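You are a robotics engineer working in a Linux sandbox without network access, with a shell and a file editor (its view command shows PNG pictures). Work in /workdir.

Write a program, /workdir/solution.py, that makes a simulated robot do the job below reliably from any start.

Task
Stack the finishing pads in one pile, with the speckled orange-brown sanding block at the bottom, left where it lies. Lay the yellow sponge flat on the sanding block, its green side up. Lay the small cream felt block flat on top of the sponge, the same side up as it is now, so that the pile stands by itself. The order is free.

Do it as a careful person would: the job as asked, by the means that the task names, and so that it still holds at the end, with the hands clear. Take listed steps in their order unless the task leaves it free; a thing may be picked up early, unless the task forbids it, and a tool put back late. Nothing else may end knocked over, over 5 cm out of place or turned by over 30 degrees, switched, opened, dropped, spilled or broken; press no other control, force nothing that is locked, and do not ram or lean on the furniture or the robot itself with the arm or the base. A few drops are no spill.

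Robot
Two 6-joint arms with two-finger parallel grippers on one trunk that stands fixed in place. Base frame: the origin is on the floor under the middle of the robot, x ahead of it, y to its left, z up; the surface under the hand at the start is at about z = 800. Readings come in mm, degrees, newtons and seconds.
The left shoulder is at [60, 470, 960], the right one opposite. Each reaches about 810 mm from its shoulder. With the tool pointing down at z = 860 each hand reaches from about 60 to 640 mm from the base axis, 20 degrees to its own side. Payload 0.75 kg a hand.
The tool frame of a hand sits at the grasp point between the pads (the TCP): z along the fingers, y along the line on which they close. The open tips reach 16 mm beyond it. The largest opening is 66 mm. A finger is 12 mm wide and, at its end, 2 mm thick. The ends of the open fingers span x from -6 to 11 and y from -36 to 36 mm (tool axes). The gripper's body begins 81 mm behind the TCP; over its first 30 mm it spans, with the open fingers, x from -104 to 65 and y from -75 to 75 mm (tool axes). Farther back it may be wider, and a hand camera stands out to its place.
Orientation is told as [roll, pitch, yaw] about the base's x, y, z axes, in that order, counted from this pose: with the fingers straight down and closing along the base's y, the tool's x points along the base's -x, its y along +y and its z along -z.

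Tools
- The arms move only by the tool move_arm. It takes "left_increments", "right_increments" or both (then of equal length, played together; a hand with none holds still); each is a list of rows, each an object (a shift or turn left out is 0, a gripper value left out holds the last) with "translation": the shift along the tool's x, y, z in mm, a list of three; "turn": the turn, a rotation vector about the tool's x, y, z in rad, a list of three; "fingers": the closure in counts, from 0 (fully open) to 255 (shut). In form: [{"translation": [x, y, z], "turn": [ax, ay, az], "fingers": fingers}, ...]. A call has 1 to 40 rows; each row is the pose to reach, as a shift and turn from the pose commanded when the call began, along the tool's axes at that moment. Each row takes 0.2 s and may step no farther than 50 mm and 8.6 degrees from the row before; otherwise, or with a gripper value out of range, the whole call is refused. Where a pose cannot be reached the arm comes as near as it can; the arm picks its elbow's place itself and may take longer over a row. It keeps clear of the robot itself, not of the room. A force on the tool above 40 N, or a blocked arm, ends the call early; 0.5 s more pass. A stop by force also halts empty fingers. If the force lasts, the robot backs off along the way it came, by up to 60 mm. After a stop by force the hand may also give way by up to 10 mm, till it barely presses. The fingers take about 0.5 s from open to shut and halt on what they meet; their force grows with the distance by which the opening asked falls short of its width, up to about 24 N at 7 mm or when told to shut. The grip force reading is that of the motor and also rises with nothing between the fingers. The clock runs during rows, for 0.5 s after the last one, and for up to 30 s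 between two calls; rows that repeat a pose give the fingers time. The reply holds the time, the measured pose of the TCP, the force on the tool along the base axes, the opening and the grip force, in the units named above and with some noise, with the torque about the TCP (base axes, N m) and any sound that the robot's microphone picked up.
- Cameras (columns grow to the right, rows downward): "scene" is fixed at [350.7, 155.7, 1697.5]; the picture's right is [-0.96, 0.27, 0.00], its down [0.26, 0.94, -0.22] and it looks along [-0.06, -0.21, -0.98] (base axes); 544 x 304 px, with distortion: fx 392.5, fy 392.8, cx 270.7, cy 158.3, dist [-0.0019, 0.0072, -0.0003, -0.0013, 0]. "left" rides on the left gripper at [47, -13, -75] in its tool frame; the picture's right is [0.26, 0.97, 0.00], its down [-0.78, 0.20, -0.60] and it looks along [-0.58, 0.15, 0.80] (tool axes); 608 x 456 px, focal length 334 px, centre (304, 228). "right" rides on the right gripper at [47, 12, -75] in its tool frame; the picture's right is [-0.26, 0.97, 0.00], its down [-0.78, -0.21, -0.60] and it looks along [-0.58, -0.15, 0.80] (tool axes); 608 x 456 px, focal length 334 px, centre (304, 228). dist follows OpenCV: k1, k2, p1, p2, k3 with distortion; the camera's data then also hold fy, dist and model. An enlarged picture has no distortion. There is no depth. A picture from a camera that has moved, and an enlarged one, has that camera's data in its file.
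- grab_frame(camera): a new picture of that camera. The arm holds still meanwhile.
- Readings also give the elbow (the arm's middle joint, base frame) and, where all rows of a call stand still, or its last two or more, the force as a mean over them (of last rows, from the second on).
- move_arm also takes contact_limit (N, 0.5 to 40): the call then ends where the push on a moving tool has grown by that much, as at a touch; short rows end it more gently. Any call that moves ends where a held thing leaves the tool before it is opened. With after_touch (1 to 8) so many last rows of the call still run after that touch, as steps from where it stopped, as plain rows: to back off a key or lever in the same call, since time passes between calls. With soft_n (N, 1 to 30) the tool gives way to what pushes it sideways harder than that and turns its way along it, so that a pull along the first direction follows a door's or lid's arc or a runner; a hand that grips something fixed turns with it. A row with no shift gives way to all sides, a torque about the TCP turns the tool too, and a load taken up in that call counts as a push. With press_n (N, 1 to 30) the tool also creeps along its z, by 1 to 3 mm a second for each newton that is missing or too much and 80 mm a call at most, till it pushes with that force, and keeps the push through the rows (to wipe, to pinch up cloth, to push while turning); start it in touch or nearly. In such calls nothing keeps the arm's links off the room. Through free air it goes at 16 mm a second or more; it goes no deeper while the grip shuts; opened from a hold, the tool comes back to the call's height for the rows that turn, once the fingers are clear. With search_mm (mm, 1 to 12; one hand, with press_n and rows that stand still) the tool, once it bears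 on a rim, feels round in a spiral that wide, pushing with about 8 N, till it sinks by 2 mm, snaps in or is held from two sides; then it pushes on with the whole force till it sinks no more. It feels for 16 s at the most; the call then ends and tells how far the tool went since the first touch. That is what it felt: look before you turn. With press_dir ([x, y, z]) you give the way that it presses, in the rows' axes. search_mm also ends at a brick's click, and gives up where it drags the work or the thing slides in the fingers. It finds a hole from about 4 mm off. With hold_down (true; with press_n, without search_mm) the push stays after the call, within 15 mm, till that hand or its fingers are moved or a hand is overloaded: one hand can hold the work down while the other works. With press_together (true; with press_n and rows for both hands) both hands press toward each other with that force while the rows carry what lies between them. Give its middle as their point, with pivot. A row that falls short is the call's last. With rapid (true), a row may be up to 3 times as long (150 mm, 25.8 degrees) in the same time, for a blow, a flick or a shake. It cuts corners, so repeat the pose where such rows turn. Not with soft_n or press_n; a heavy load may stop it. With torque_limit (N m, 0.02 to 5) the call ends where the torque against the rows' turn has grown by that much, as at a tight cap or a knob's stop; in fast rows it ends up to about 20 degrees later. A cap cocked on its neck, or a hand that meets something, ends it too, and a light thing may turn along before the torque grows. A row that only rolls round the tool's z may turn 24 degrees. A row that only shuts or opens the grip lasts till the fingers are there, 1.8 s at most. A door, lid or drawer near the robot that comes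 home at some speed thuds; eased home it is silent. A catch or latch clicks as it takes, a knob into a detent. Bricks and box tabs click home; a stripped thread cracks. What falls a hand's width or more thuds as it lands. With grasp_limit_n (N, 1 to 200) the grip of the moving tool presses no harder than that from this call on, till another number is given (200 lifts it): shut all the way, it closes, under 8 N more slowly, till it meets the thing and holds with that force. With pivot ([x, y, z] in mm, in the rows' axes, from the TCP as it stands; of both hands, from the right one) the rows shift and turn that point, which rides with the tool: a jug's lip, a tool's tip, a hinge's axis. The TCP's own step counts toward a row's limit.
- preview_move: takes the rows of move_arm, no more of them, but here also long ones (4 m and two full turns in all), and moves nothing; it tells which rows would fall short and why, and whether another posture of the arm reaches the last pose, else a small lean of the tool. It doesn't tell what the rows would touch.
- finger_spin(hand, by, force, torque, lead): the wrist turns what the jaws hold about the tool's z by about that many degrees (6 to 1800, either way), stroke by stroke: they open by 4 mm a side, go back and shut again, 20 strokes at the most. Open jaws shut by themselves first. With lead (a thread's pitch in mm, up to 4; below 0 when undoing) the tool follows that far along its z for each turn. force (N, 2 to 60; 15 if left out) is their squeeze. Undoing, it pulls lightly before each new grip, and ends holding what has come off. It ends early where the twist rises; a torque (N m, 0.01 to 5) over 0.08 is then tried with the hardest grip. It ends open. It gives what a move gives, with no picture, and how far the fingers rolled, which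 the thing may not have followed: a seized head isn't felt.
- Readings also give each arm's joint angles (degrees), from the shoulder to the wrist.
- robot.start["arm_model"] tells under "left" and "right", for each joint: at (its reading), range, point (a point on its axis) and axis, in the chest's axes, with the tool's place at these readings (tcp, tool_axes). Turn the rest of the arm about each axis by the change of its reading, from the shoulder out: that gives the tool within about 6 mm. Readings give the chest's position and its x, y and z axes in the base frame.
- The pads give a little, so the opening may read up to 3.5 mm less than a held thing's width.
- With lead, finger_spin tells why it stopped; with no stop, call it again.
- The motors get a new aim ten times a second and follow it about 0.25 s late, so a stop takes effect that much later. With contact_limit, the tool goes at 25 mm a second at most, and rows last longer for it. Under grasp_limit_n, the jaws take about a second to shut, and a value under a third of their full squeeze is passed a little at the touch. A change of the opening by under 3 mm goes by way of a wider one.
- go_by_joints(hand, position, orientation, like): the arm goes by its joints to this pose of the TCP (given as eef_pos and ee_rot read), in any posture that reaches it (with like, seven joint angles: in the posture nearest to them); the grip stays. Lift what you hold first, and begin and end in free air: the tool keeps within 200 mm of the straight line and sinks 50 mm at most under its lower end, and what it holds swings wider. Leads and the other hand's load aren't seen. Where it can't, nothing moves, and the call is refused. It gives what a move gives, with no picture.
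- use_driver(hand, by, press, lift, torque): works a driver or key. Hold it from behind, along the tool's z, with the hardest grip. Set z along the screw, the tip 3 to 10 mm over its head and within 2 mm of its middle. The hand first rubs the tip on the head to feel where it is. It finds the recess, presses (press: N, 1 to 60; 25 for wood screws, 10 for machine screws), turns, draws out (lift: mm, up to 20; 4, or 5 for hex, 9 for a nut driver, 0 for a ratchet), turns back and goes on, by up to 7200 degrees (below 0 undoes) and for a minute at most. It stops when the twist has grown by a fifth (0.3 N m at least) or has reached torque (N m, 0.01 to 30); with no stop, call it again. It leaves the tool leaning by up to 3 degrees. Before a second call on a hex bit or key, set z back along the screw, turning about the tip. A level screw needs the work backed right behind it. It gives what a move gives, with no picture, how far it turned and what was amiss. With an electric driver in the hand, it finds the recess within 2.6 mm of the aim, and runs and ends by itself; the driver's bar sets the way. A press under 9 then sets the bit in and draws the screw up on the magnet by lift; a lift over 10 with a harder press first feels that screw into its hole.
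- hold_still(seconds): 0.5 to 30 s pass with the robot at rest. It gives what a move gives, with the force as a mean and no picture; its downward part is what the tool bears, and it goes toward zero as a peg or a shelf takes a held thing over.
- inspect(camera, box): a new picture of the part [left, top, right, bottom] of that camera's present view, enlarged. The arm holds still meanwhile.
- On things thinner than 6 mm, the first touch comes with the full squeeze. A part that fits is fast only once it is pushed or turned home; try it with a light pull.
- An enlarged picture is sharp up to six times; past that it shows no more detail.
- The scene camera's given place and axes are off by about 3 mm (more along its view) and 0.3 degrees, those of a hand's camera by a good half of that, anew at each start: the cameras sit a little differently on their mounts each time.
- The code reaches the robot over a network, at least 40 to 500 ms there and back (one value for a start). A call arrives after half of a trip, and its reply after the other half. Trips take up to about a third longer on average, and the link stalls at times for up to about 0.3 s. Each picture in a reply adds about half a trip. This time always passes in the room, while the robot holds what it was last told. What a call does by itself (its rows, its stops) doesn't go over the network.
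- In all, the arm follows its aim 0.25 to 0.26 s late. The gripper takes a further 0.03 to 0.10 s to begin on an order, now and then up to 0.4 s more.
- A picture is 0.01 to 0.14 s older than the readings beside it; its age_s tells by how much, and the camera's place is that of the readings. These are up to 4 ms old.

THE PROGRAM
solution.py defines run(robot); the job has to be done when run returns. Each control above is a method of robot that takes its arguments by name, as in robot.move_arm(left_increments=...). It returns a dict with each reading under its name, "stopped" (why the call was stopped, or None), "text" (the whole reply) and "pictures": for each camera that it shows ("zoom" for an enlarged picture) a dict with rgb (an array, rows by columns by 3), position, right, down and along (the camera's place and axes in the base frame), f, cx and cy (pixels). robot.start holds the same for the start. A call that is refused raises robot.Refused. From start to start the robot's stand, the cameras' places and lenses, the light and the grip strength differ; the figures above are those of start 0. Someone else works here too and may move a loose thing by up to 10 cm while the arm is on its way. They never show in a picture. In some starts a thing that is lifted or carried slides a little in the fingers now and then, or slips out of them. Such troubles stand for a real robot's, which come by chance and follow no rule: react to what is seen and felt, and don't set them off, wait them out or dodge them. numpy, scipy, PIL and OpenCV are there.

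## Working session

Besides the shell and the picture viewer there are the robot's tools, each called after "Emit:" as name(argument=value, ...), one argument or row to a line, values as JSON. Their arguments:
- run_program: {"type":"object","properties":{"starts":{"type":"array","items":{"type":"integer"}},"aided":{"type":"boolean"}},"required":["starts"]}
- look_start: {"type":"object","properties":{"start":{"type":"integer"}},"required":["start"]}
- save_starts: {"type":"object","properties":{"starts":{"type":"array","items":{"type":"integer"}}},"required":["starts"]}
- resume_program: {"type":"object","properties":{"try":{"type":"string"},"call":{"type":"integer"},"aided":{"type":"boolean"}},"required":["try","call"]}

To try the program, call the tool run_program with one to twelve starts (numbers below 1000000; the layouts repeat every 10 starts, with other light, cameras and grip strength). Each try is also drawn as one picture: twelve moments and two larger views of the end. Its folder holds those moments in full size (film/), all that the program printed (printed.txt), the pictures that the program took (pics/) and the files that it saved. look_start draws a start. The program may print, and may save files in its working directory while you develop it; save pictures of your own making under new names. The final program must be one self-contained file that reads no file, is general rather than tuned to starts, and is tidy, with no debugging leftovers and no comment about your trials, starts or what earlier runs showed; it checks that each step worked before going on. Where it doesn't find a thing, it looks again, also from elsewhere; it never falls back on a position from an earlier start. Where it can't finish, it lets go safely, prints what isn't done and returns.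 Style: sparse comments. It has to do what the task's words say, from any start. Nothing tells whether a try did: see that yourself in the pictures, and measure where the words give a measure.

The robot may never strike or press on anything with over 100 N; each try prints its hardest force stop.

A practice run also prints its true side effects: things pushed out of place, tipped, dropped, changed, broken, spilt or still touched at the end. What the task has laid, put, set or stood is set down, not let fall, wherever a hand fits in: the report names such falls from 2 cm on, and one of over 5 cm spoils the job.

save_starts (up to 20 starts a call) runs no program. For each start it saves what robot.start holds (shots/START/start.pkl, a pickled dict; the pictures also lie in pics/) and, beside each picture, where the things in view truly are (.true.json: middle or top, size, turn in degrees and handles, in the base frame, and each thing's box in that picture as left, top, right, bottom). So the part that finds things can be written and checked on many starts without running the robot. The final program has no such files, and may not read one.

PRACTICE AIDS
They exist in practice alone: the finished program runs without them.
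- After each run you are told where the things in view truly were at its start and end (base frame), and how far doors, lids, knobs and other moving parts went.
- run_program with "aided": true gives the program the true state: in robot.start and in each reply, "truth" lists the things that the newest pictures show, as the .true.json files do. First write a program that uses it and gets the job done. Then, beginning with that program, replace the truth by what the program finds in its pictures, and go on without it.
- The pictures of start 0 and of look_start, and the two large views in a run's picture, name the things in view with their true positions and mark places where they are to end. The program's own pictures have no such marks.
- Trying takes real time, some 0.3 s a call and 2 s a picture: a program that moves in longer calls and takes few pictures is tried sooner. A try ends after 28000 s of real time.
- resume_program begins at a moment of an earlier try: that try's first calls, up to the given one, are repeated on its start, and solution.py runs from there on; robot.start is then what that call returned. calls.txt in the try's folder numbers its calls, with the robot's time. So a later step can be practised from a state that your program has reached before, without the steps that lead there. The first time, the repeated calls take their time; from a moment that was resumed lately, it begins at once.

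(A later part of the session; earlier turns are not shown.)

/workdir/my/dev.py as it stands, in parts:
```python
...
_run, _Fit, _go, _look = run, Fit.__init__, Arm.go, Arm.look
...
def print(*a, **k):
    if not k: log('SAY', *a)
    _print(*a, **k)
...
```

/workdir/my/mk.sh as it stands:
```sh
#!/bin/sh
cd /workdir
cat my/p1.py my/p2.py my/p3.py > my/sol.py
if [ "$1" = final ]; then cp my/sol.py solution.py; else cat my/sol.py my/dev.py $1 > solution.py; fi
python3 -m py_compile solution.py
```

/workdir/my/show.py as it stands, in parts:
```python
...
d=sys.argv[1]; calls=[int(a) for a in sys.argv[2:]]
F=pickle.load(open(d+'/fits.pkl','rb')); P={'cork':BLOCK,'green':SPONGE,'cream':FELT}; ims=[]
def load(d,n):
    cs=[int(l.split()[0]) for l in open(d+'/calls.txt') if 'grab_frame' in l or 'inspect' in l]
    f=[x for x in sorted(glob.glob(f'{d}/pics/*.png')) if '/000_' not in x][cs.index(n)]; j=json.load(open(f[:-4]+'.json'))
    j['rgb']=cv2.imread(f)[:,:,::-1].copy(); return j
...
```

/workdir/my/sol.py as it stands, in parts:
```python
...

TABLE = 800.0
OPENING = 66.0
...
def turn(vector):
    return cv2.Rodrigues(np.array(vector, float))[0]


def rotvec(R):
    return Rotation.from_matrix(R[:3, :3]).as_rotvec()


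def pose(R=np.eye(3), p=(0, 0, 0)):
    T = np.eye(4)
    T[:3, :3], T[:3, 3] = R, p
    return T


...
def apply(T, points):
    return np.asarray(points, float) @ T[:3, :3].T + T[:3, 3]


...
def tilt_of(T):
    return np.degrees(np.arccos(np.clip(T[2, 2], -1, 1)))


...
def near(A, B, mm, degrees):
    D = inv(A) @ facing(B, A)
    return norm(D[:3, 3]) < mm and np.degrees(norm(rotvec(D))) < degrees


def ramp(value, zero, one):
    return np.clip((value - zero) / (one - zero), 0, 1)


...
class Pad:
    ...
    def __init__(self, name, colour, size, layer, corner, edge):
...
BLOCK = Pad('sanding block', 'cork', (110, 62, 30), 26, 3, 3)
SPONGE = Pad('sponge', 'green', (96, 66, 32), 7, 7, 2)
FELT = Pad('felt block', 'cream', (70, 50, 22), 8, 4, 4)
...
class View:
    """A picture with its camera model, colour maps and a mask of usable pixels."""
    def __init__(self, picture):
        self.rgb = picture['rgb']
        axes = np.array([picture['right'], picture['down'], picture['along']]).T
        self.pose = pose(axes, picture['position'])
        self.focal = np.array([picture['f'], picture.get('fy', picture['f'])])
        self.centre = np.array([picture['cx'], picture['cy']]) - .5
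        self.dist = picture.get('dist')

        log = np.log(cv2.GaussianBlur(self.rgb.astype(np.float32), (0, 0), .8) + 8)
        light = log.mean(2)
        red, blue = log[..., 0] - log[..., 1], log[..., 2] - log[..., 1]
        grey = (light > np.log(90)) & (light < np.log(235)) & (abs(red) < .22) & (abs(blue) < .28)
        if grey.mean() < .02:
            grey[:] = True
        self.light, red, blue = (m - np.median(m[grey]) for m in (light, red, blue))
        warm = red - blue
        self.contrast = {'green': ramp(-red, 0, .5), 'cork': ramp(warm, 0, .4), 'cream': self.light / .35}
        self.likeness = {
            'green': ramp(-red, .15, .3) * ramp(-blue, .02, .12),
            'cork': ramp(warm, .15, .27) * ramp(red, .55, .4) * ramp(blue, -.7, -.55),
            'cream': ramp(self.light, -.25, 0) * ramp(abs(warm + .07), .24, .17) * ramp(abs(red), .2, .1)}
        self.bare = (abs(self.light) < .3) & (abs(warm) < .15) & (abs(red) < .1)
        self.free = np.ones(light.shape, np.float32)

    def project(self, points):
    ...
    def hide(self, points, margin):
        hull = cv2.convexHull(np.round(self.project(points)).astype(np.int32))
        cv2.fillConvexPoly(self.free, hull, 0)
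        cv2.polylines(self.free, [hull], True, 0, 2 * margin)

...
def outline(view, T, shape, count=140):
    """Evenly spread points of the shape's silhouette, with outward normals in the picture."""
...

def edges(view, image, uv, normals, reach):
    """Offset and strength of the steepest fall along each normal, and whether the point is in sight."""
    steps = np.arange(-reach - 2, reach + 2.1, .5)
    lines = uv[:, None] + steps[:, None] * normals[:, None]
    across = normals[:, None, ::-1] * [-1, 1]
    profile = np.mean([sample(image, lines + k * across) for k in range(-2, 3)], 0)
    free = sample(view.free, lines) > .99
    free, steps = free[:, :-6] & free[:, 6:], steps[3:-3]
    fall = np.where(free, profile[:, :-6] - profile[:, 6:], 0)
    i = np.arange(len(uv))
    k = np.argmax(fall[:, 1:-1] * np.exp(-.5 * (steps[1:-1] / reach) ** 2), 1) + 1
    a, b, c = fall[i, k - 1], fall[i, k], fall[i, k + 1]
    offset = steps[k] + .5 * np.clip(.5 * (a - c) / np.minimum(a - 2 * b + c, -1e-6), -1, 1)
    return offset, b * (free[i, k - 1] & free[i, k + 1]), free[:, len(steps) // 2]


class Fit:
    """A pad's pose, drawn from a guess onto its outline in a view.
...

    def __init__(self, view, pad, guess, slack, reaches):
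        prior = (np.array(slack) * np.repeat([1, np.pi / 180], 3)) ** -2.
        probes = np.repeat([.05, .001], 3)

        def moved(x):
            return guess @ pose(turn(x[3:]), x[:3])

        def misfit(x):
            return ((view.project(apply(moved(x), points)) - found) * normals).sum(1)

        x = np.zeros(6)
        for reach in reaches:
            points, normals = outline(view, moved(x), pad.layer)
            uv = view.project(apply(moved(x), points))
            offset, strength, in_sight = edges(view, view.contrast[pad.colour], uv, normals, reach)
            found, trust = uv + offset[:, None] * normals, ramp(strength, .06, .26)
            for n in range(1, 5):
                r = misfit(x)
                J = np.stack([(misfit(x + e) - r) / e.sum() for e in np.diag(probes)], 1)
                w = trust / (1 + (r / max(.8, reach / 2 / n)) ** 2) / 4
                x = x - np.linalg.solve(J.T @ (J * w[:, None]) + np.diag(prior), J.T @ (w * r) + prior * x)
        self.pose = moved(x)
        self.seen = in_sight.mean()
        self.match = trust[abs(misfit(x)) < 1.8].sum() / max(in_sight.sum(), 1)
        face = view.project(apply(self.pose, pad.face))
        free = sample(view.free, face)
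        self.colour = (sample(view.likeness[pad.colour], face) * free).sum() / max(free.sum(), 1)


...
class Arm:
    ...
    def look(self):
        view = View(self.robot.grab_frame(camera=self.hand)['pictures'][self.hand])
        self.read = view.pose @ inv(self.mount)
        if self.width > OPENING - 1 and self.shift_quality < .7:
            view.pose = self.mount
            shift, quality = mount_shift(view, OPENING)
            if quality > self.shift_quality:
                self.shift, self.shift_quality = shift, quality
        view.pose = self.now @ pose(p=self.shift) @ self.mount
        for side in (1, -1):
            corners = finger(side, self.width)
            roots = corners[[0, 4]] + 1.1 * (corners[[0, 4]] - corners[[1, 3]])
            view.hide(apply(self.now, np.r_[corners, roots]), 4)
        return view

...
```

```bash
cd /workdir && python3 - <<'E'
s=open('my/p1.py').read()
s=s.replace("'cream': self.light / .35}","'cream': np.exp(self.light) / .4}")
s=s.replace("def edges(view, image, uv, normals, reach):","def edges(view, image, uv, normals, reach, rising=0):")
s=s.replace("    i = np.arange(len(uv))\n","    fall = np.maximum(fall, -rising * fall)\n    i = np.arange(len(uv))\n")
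s=s.replace("def __init__(self, view, pad, guess, slack, reaches):","def __init__(self, view, pad, guess, slack, reaches, rising=0):")
s=s.replace("uv, normals, reach)\n            found","uv, normals, reach, rising)\n            found")
open('my/p1.py','w').write(s)
s=open('my/dev.py').read()
s=s.replace("slack, reaches):\n    _Fit(self, view, pad, guess, slack, reaches)","slack, reaches, *a, **k):\n    _Fit(self, view, pad, guess, slack, reaches, *a, **k)")
open('my/dev.py','w').write(s)
E
my/mk.sh; cat > my/lib.py <<'E'
import sys,pickle,glob,json; sys.path.insert(0,'/workdir/my')
from sol import *
np.set_printoptions(suppress=True,precision=1,linewidth=200)
P={'cork':BLOCK,'green':SPONGE,'cream':FELT}
def load(d,n):
    cs=[int(l.split()[0]) for l in open(d+'/calls.txt') if 'grab_frame' in l or 'inspect' in l]
    f=[x for x in sorted(glob.glob(f'{d}/pics/*.png')) if '/000_' not in x][cs.index(n)]; j=json.load(open(f[:-4]+'.json'))
    j['rgb']=cv2.imread(f)[:,:,::-1].copy(); return j
def view_of(d,f):
    v=View(load(d,f['n'])); v.pose=f['cam']; v.free=np.unpackbits(f['free'])[:v.free.size].reshape(v.free.shape).astype(np.float32); return v
def fits(d): return pickle.load(open(d+'/fits.pkl','rb'))
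def draw(v,pad,T,im=None,col=(0,0,255)):
    im=v.rgb[:,:,::-1].copy() if im is None else im
    pts,_=outline(v,T,pad.layer,70)
    for u in v.project(apply(T,pts)): cv2.circle(im,tuple(int(round(x)) for x in u),1,col,-1)
    return im
def montage(ims,n=3,size=(486,365)):
    ims=[cv2.resize(i,size,interpolation=cv2.INTER_AREA) for i in ims]
    while len(ims)%n: ims.append(ims[0]*0)
    cv2.imwrite('/workdir/my/a.png',np.vstack([np.hstack(ims[i:i+n]) for i in range(0,len(ims),n)]))
E
cat > my/t9.py <<'E'
from lib import *
ims=[]
for d in ['runs/010_start0','runs/010_start2','runs/011_start0','runs/011_start1','runs/011_start2']:
    F=[f for f in fits(d) if f['pad']=='cream']
    for k,f in enumerate(F):
        if f['who'] not in('in_hand','pick') and not(f['who']=='examine' and f['n']>45): continue
        v=view_of(d,f); out=[]
        for rising in (0,1):
            g=Fit(v,FELT,f['guess'],f['slack'],f['reaches'],rising); D=inv(f['guess'])@g.pose
            out.append('m%.2f %s %s err %s'%(g.match,D[:3,3],np.degrees(rotvec(D)),(g.pose[:3,3]-f['truth']['centre']).round()))
        print(d[5:],f['n'],f['who'][:4],*out,'t',f['truth']['tilt'])
        if f['who']=='in_hand' and '011' in d: ims.append(draw(v,FELT,g.pose)[:380,130:480])
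montage(ims,3,(490,532))
E
cd my; cd ..; PYTHONPATH=my python3 my/t9.py
```

```text
Traceback (most recent call last):
  File "/workdir/my/t9.py", line 1, in <module>
    from lib import *
  File "/workdir/my/lib.py", line 2, in <module>
    from sol import *
  File "/workdir/my/sol.py", line 8, in <module>
    import cv2
ModuleNotFoundError: No module named 'cv2'
```

View /workdir/my/a.png

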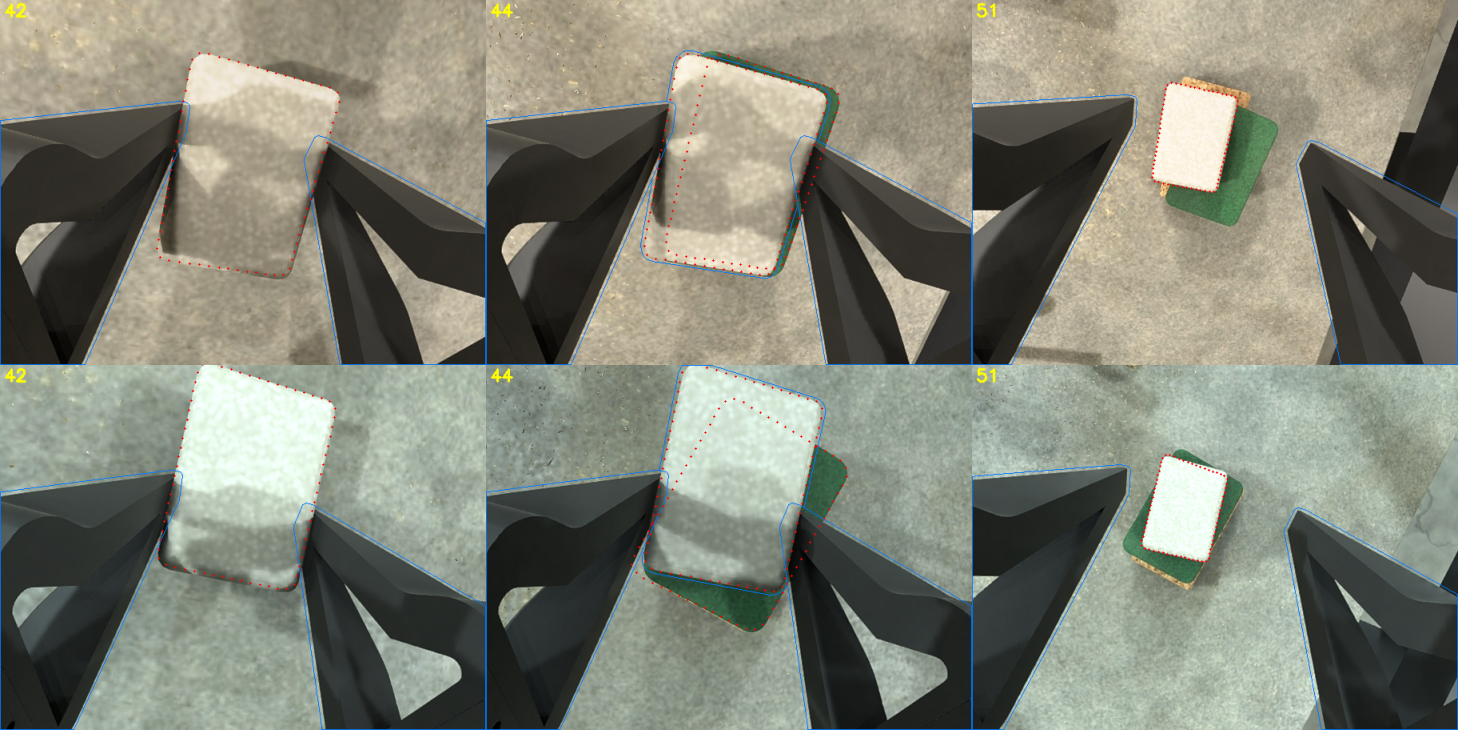

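```bash
cd /workdir && python3 my/t9.py
```

```text
010_start0 36 pick m1.00 [ 0.9 -0.9  1.8] [ 0.1  0.1 -0.2] err [-2. -4. -4.] m1.00 [ 0.9 -0.9  1.8] [ 0.1  0.1 -0.2] err [-2. -4. -4.] t 0
010_start0 38 pick m0.86 [ 1.6 -1.   0.6] [ 0.  -1.  -0.1] err [-3. -6. -3.] m0.92 [ 1.3 -1.   1.8] [ 0.3  0.4 -0. ] err [-3. -5. -2.] t 0
010_start0 42 in_h m0.68 [-2.1  0.1 -0.3] [ 0.8 -1.   0.1] err [-3. -5. -3.] m0.95 [-2.4  0.1  1. ] [-0.4  2.2 -0.1] err [-3. -4. -2.] t 0
010_start0 44 in_h m0.84 [-0.3  0.1 -0.2] [-1.  -1.9 -0.5] err [ -4. -10.   0.] m0.92 [-0.3  0.1 -0.2] [-1.1 -1.9 -0.5] err [ -4. -10.   0.] t 2
010_start0 51 exam m0.93 [-1.4  3.2  4.5] [  1.2 -10.5  -1.6] err [-1. -8.  2.] m0.93 [-1.4  3.2  4.5] [  1.2 -10.5  -1.6] err [-1. -8.  2.] t 0
010_start2 36 pick m0.89 [-2.  -0.4 -1.4] [ 0. -0. -0.] err [-2. -3. -2.] m0.93 [-2.  -0.4 -1.5] [ 0.  0. -0.] err [-2. -3. -2.] t 0
010_start2 38 pick m0.87 [-2.  -0.2 -1.5] [-0.1 -0.7 -0.3] err [-2. -0. -3.] m0.90 [-2.1 -0.2 -1.3] [ 0.1 -0.7 -0.3] err [-2. -0. -3.] t 0
010_start2 42 in_h m0.81 [ 2.3 -4.1 -3.4] [ 1.  -7.   1.3] err [-2. -1. -7.] m1.00 [ 1.  -3.4  0.8] [0.3 1.1 0.4] err [-1.  0. -3.] t 0
010_start2 44 in_h m0.83 [-0.3 -0.2 -0.3] [ 0.9 -2.8  0.7] err [-2. -5. -3.] m0.88 [-1.2  0.6  3.3] [-0.3  3.7 -0.8] err [-1. -4.  1.] t 8
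010_start2 51 exam m1.00 [  6.6  -2.4 -29.8] [-6.9  1.7 -1.8] err [ -3. -14.   1.] m1.00 [  6.6  -2.4 -29.8] [-6.9  1.7 -1.8] err [ -3. -14.   1.] t 0
011_start0 36 pick m0.99 [-0.1 -1.2  0.9] [ 0.   0.1 -0.2] err [-2. -5. -3.] m0.99 [-0.1 -1.2  0.9] [ 0.   0.1 -0.2] err [-2. -5. -3.] t 0
011_start0 38 pick m0.90 [ 0.4 -0.8  0.7] [ 0.8 -0.3 -0.3] err [-3. -6. -2.] m0.93 [ 0.4 -0.9  1. ] [ 0.1  0.6 -0.1] err [-3. -6. -2.] t 0
011_start0 42 in_h m0.64 [-1.7 -0.4 -0.9] [ 0.7 -1.1  0.2] err [-2. -5. -2.] m0.90 [-1.9 -0.6 -0. ] [-0.9  1.6  0.1] err [-2. -5. -1.] t 1
011_start0 44 in_h m0.84 [-0.1 -0.2 -0.5] [-1.3 -1.8 -0.2] err [ -3. -10.   1.] m0.91 [-0.1 -0.2 -0.5] [-1.3 -1.8 -0.2] err [ -3. -10.   1.] t 2
011_start0 51 exam m0.97 [ 5.1  6.3 10.8] [-2.5 -6.4  1.3] err [  1. -12.   8.] m0.97 [ 5.1  6.3 10.8] [-2.5 -6.4  1.3] err [  1. -12.   8.] t 6
011_start1 36 pick m0.88 [0.8 2.8 0.6] [-0.2 -0.1  0.5] err [5. 4. 5.] m0.91 [0.6 2.8 0.9] [-0.1 -0.3  0.5] err [5. 4. 5.] t 0
011_start1 38 pick m0.93 [-0.2  3.2  1.5] [ 0.1 -1.   0.3] err [8. 4. 7.] m0.95 [-0.2  3.2  1.5] [ 0.1 -1.   0.3] err [8. 4. 7.] t 0
011_start1 42 in_h m0.68 [ 3.9  0.3 -3.9] [ 0.9 -5.3  1.1] err [7. 3. 3.] m0.93 [2.2 1.1 0. ] [ 1.  -0.5  0.3] err [8. 4. 7.] t 0
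011_start1 44 in_h m0.79 [-0.8 -0.3  0.7] [ 1.8 -0.7  1.3] err [3. 7. 3.] m0.89 [-1.  -0.2  1.1] [ 0.9 -0.1  0.4] err [3. 7. 4.] t 3
011_start1 51 exam m0.86 [ -6.2 -10.7  -2.7] [18.7 -0.7 -2.1] err [-8.  8.  2.] m0.86 [ -6.2 -10.7  -2.7] [18.7 -0.7 -2.1] err [-8.  8.  2.] t 0
011_start2 36 pick m0.84 [-2.  -1.4 -1.9] [ 0.1  0.3 -0.2] err [-1. -0. -2.] m0.97 [-2.  -1.4 -1.8] [ 0.2  0.2 -0.2] err [-1. -0. -2.] t 0
011_start2 38 pick m0.95 [-0.7 -1.1 -2. ] [ 0.5 -0.7 -0.1] err [-2.  0. -3.] m0.96 [-0.7 -1.1 -1.9] [ 0.5 -0.6 -0.1] err [-2.  0. -3.] t 0
011_start2 42 in_h m0.74 [ 2.9 -1.1 -2.3] [ 0.8 -7.3  0.7] err [-2. -1. -7.] m0.97 [ 1.8 -0.5  1.8] [0.1 1.2 0. ] err [-2. -0. -3.] t 1
011_start2 44 in_h m0.73 [-0.3 -0.2  0.3] [ 1.4 -1.4  0.7] err [-2. -4. -3.] m0.88 [-1.   0.5  3.6] [-0.4  5.4 -0.6] err [-2. -3.  0.] t 8
011_start2 51 exam m0.93 [ -0.2   3.1 -24.8] [-2.2 12.3 -2. ] err [ 2. -7.  6.] m0.94 [ -0.2   3.1 -24.9] [-2.1 12.2 -2. ] err [ 2. -7.  6.] t 0
```

View /workdir/my/a.png

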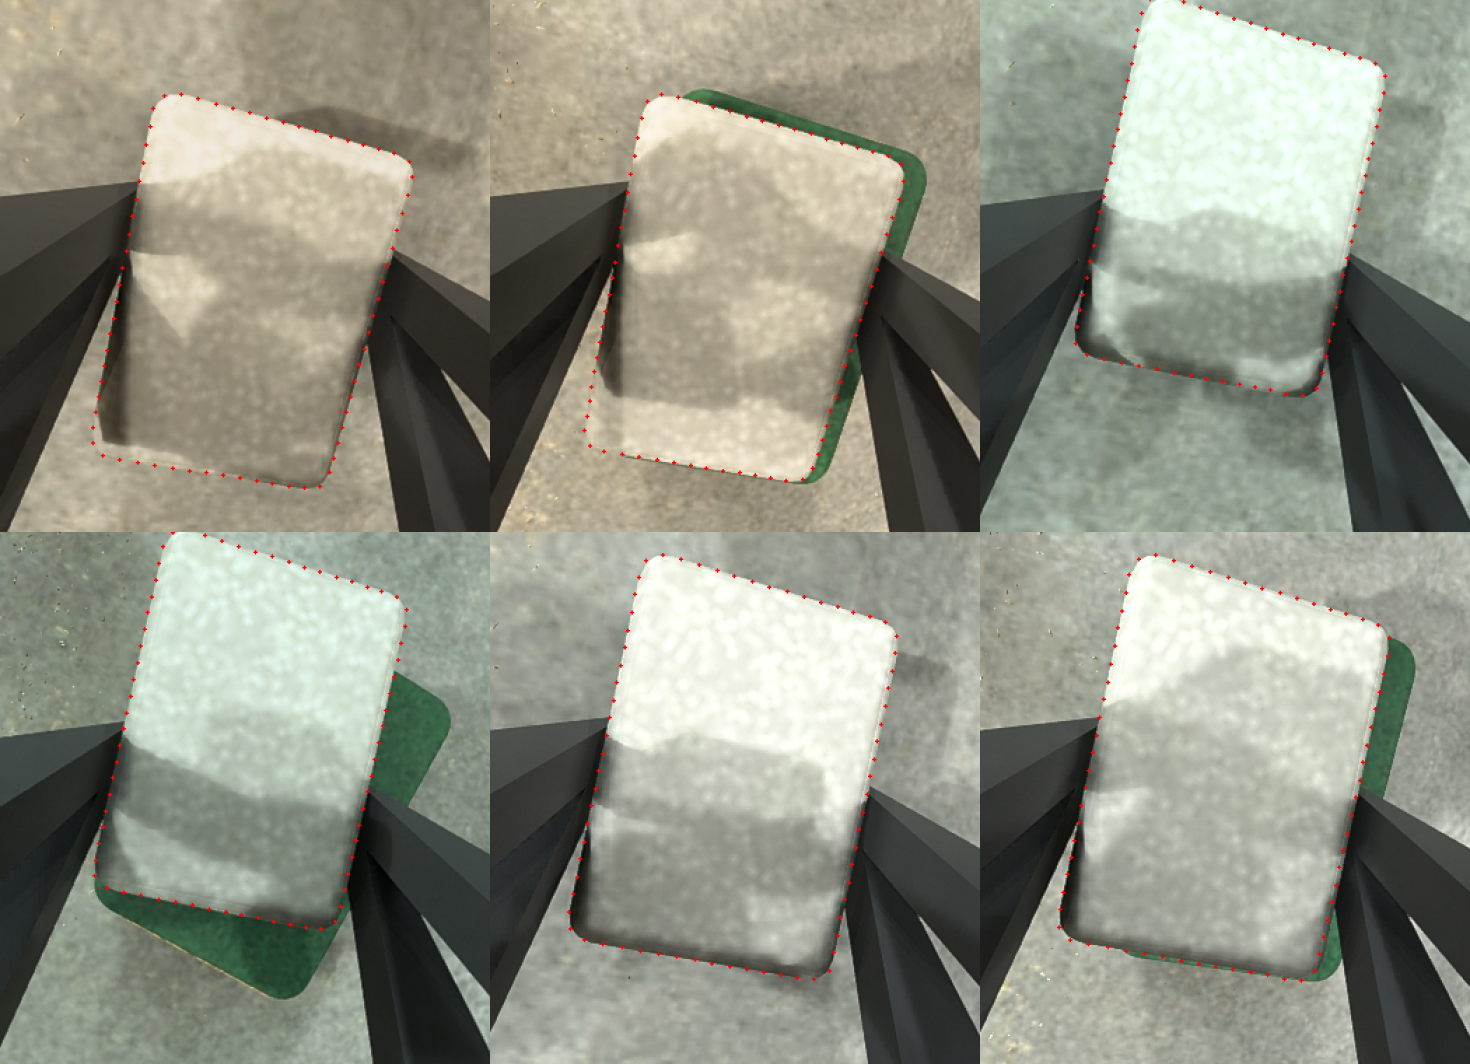

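```bash
cd /workdir && cat > my/t9.py <<'E'
from lib import *
import copy
F2=copy.copy(FELT); F2.layer=FELT.body
ims=[]
for d in ['runs/010_start0','runs/010_start1','runs/010_start2','runs/011_start0','runs/011_start1','runs/011_start2']:
    for f in fits(d):
        if f['who']!='examine' or f['pad']!='cream': continue
        v=view_of(d,f); out=[]
        for pad in (FELT,F2):
          for sl in (f['slack'],(15,15,10,.5,.5,8)):
            g=Fit(v,pad,f['guess'],sl,f['reaches'],0); D=inv(f['guess'])@g.pose
            out.append('m%.2f %s z%d|'%(g.match,np.degrees(rotvec(D))[:2].round(),(g.pose[:3,3]-f['truth']['centre'])[2].round()))
            if f['n']>45 and sl[3]>1: 
                u=v.project(g.pose[:3,3]).astype(int); ims.append(draw(v,pad,g.pose)[max(u[1]-90,0):u[1]+90,u[0]-90:u[0]+90])
        print(d[5:],f['n'],*out,'t',f['truth']['tilt'])
montage(ims,4,(360,360))
E
python3 my/t9.py
```

```text
010_start0 32 m1.00 [-1.  1.] z-1| m1.00 [-0.  0.] z-1| m1.00 [-1.  1.] z-1| m1.00 [-0.  0.] z-1| t 0
010_start0 34 m1.00 [-0.  0.] z-3| m1.00 [ 0. -0.] z-3| m1.00 [-0.  0.] z-3| m1.00 [ 0. -0.] z-3| t 0
010_start0 51 m0.93 [  1. -11.] z2| m0.89 [ 0. -0.] z0| m0.94 [ 2. -7.] z3| m0.83 [ 0. -0.] z-1| t 0
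010_start1 32 m1.00 [ 2. -1.] z6| m1.00 [ 0. -0.] z6| m1.00 [ 2. -1.] z6| m1.00 [ 0. -0.] z6| t 0
010_start2 32 m1.00 [1. 1.] z-3| m1.00 [0. 0.] z-3| m1.00 [1. 1.] z-3| m1.00 [0. 0.] z-3| t 0
010_start2 34 m1.00 [ 1. -0.] z-2| m1.00 [ 0. -0.] z-2| m1.00 [ 1. -0.] z-2| m1.00 [ 0. -0.] z-2| t 0
010_start2 51 m1.00 [-7.  2.] z1| m0.99 [-0. -0.] z0| m0.99 [-4.  3.] z2| m0.99 [-0. -0.] z0| t 0
011_start0 32 m1.00 [-2.  2.] z-1| m1.00 [-0.  0.] z-1| m1.00 [-2.  2.] z-1| m1.00 [-0.  0.] z-1| t 0
011_start0 34 m1.00 [-0. -0.] z-2| m1.00 [-0. -0.] z-2| m1.00 [-0. -0.] z-2| m1.00 [-0. -0.] z-2| t 0
011_start0 51 m0.97 [-3. -6.] z8| m0.90 [-0. -0.] z8| m0.97 [-3. -6.] z8| m0.90 [-0. -0.] z8| t 6
011_start1 32 m1.00 [ 2. -1.] z6| m1.00 [ 0. -0.] z6| m1.00 [ 2. -1.] z6| m1.00 [ 0. -0.] z6| t 0
011_start1 34 m1.00 [ 1. -1.] z5| m1.00 [ 0. -0.] z5| m1.00 [ 1. -1.] z5| m1.00 [ 0. -0.] z5| t 0
011_start1 51 m0.86 [19. -1.] z2| m0.79 [ 0. -0.] z-12| m0.83 [35.  0.] z-3| m0.79 [ 0. -0.] z-12| t 0
011_start2 32 m1.00 [-1.  1.] z-3| m1.00 [-0.  0.] z-3| m1.00 [-1.  1.] z-3| m1.00 [-0.  0.] z-3| t 0
011_start2 34 m1.00 [-0. -0.] z-2| m1.00 [-0. -0.] z-2| m1.00 [-0. -0.] z-2| m1.00 [-0. -0.] z-2| t 0
011_start2 51 m0.93 [-2. 12.] z6| m0.80 [0. 0.] z5| m0.95 [-1. -4.] z7| m0.80 [0. 0.] z5| t 0
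```

View /workdir/my/a.png

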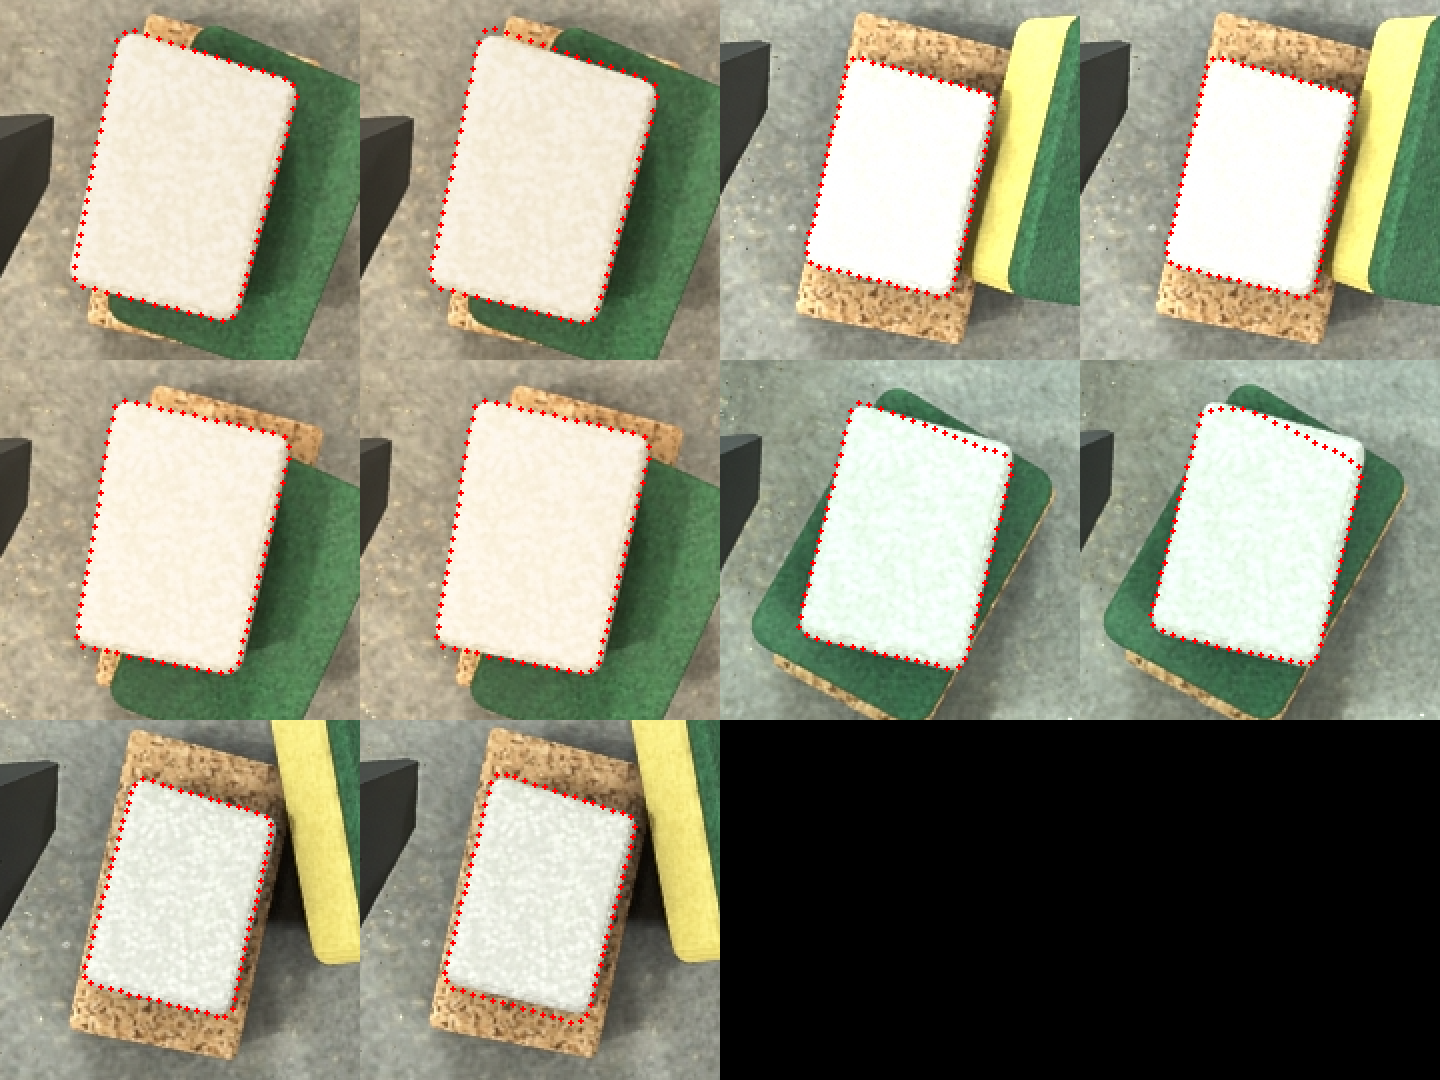

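```bash
cd /workdir && python3 - <<'E'
s=open('my/p1.py').read()
s=s.replace("""        self.contrast = {'green': ramp(-red, 0, .5), 'cork': ramp(warm, 0, .4), 'cream': np.exp(self.light) / .4}
""","""        white = np.exp(self.light - (red + blue) / 3 + np.minimum(0, np.minimum(red, blue)))
        self.contrast = {'green': ramp(-red, 0, .5), 'cork': ramp(warm, 0, .4), 'cream': white / .4}
""")
s=s.replace("max(.8, reach / 2 / n)","max(.8, reach / DIV[n - 1])").replace("TABLE = 800.0","DIV = [2,4,6,8]\nTABLE = 800.0")
open('my/p1.py','w').write(s)
E
my/mk.sh; cat > my/t9.py <<'E'
from lib import *
import sol,time
rng=np.random.default_rng(0)
V={'base':([2,4,6,8],(30,24,18,14,10,7,4,3,3)),'soft':([1.5,2,3,3],(30,24,18,14,10,7,4,3,3)),'soft2':([1,1.5,2,3],(30,22,16,12,9,7,5,4,3,3)),'again':([1.5,2,3,4],(30,20,12,6,3,12,8,5,3,3))}
bad={k:{} for k in V}
for d in ['runs/010_start0','runs/010_start2','runs/011_start0','runs/011_start1','runs/011_start2']:
    for f in fits(d):
        if f['who']=='search': continue
        v=view_of(d,f); pad=P[f['pad']]; res={}
        big=f['who']=='examine'; rising=int(pad is FELT and not big)
        G=[f['guess']@pose(turn(np.radians(rng.normal(size=3)*(2 if big else .7))),rng.normal(size=3)*(4 if big else 2)) for _ in range(3)]
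        for k,(div,re) in V.items():
            sol.DIV=div; res[k]=[Fit(v,pad,g,f['slack'],re,rising) for g in G]
        best=max((x for r in res.values() for x in r),key=lambda x:x.match)
        key=f['who'][:4]+f['pad']+('P' if f['n']>45 else '')
        for k in V: bad[k].setdefault(key,[]).extend([not near(best.pose,x.pose,3,4) for x in res[k]])
        if f['n']>45: print(d,'%.2f'%best.match,np.degrees(rotvec(inv(f['guess'])@best.pose)),(best.pose[:3,3]-f['truth']['centre']).round(),f['truth']['tilt'])
for k in V: print(k,{a:'%d/%d'%(sum(b),len(b)) for a,b in bad[k].items()})
E
time python3 my/t9.py
```

```text
runs/010_start0 0.96 [  1.9 -11.1  -1.8] [-0. -8.  3.] 0
runs/010_start2 1.00 [-8.1  2.1 -1.9] [ -4. -14.   1.] 0
runs/011_start0 1.00 [-4.1 -7.1  1.2] [  1. -12.   9.] 6
runs/011_start1 0.88 [19.1 -1.  -2. ] [-8.  8.  3.] 0
runs/011_start2 0.96 [-2.7 12.8 -2. ] [ 2. -7.  7.] 0
base {'examcork': '0/15', 'examgreen': '0/60', 'pickgreen': '0/30', 'in_hgreen': '1/30', 'trancork': '0/15', 'examcream': '0/30', 'pickcream': '0/30', 'in_hcream': '0/30', 'trangreen': '0/15', 'examcreamP': '0/15'}
soft {'examcork': '0/15', 'examgreen': '0/60', 'pickgreen': '0/30', 'in_hgreen': '1/30', 'trancork': '0/15', 'examcream': '0/30', 'pickcream': '0/30', 'in_hcream': '0/30', 'trangreen': '0/15', 'examcreamP': '1/15'}
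soft2 {'examcork': '0/15', 'examgreen': '0/60', 'pickgreen': '0/30', 'in_hgreen': '2/30', 'trancork': '0/15', 'examcream': '0/30', 'pickcream': '0/30', 'in_hcream': '0/30', 'trangreen': '0/15', 'examcreamP': '1/15'}
again {'examcork': '0/15', 'examgreen': '0/60', 'pickgreen': '0/30', 'in_hgreen': '2/30', 'trancork': '0/15', 'examcream': '0/30', 'pickcream': '0/30', 'in_hcream': '0/30', 'trangreen': '0/15', 'examcreamP': '1/15'}
real	0m23.284s
user	0m22.783s
sys	0m0.137s
```

```bash
cd /workdir && cat > my/t9.py <<'E'
from lib import *
ims=[]
for d in ['runs/011_start1','runs/010_start0']:
    f=[f for f in fits(d) if f['n']==51][0]; v=view_of(d,f)
    g=Fit(v,FELT,f['guess'],(15,15,10,.3,.3,8),f['reaches']); print(g.pose[:3,3],g.match,v.pose[:3,3],v.pose[:3,2])
    im=draw(v,FELT,g.pose); v.hide(apply(g.pose,FELT.body),3)
    s=Fit(v,SPONGE,[x for x in fits(d) if x['who']=='transfer'][-1]['pose'],f['slack'],f['reaches']); print(s.pose[:3,3],s.match,s.seen,tilt_of(s.pose))
    im=draw(v,SPONGE,s.pose,im,(255,0,0))
    u=v.project(g.pose[:3,3]).astype(int); ims.append(cv2.resize(im[max(u[1]-100,0):u[1]+100,u[0]-100:u[0]+100],(700,700),interpolation=cv2.INTER_CUBIC))
montage(ims,2,(700,700))
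E
python3 my/t9.py
```

```text
[479.7 -45.2 861.8] 0.7785714285714286 [ 484.9  -23.7 1088.8] [-0.2 -0.  -1. ]
[481.4 -43.5 840.8] 0.7377672929030198 0.7428571428571429 19.564181163462422
[436.  -11.4 872.5] 0.8714285714285714 [ 431.5  -21.1 1080.8] [-0.1  0.2 -1. ]
[412.2  -8.  840.8] 0.99 0.7142857142857143 0.0
```

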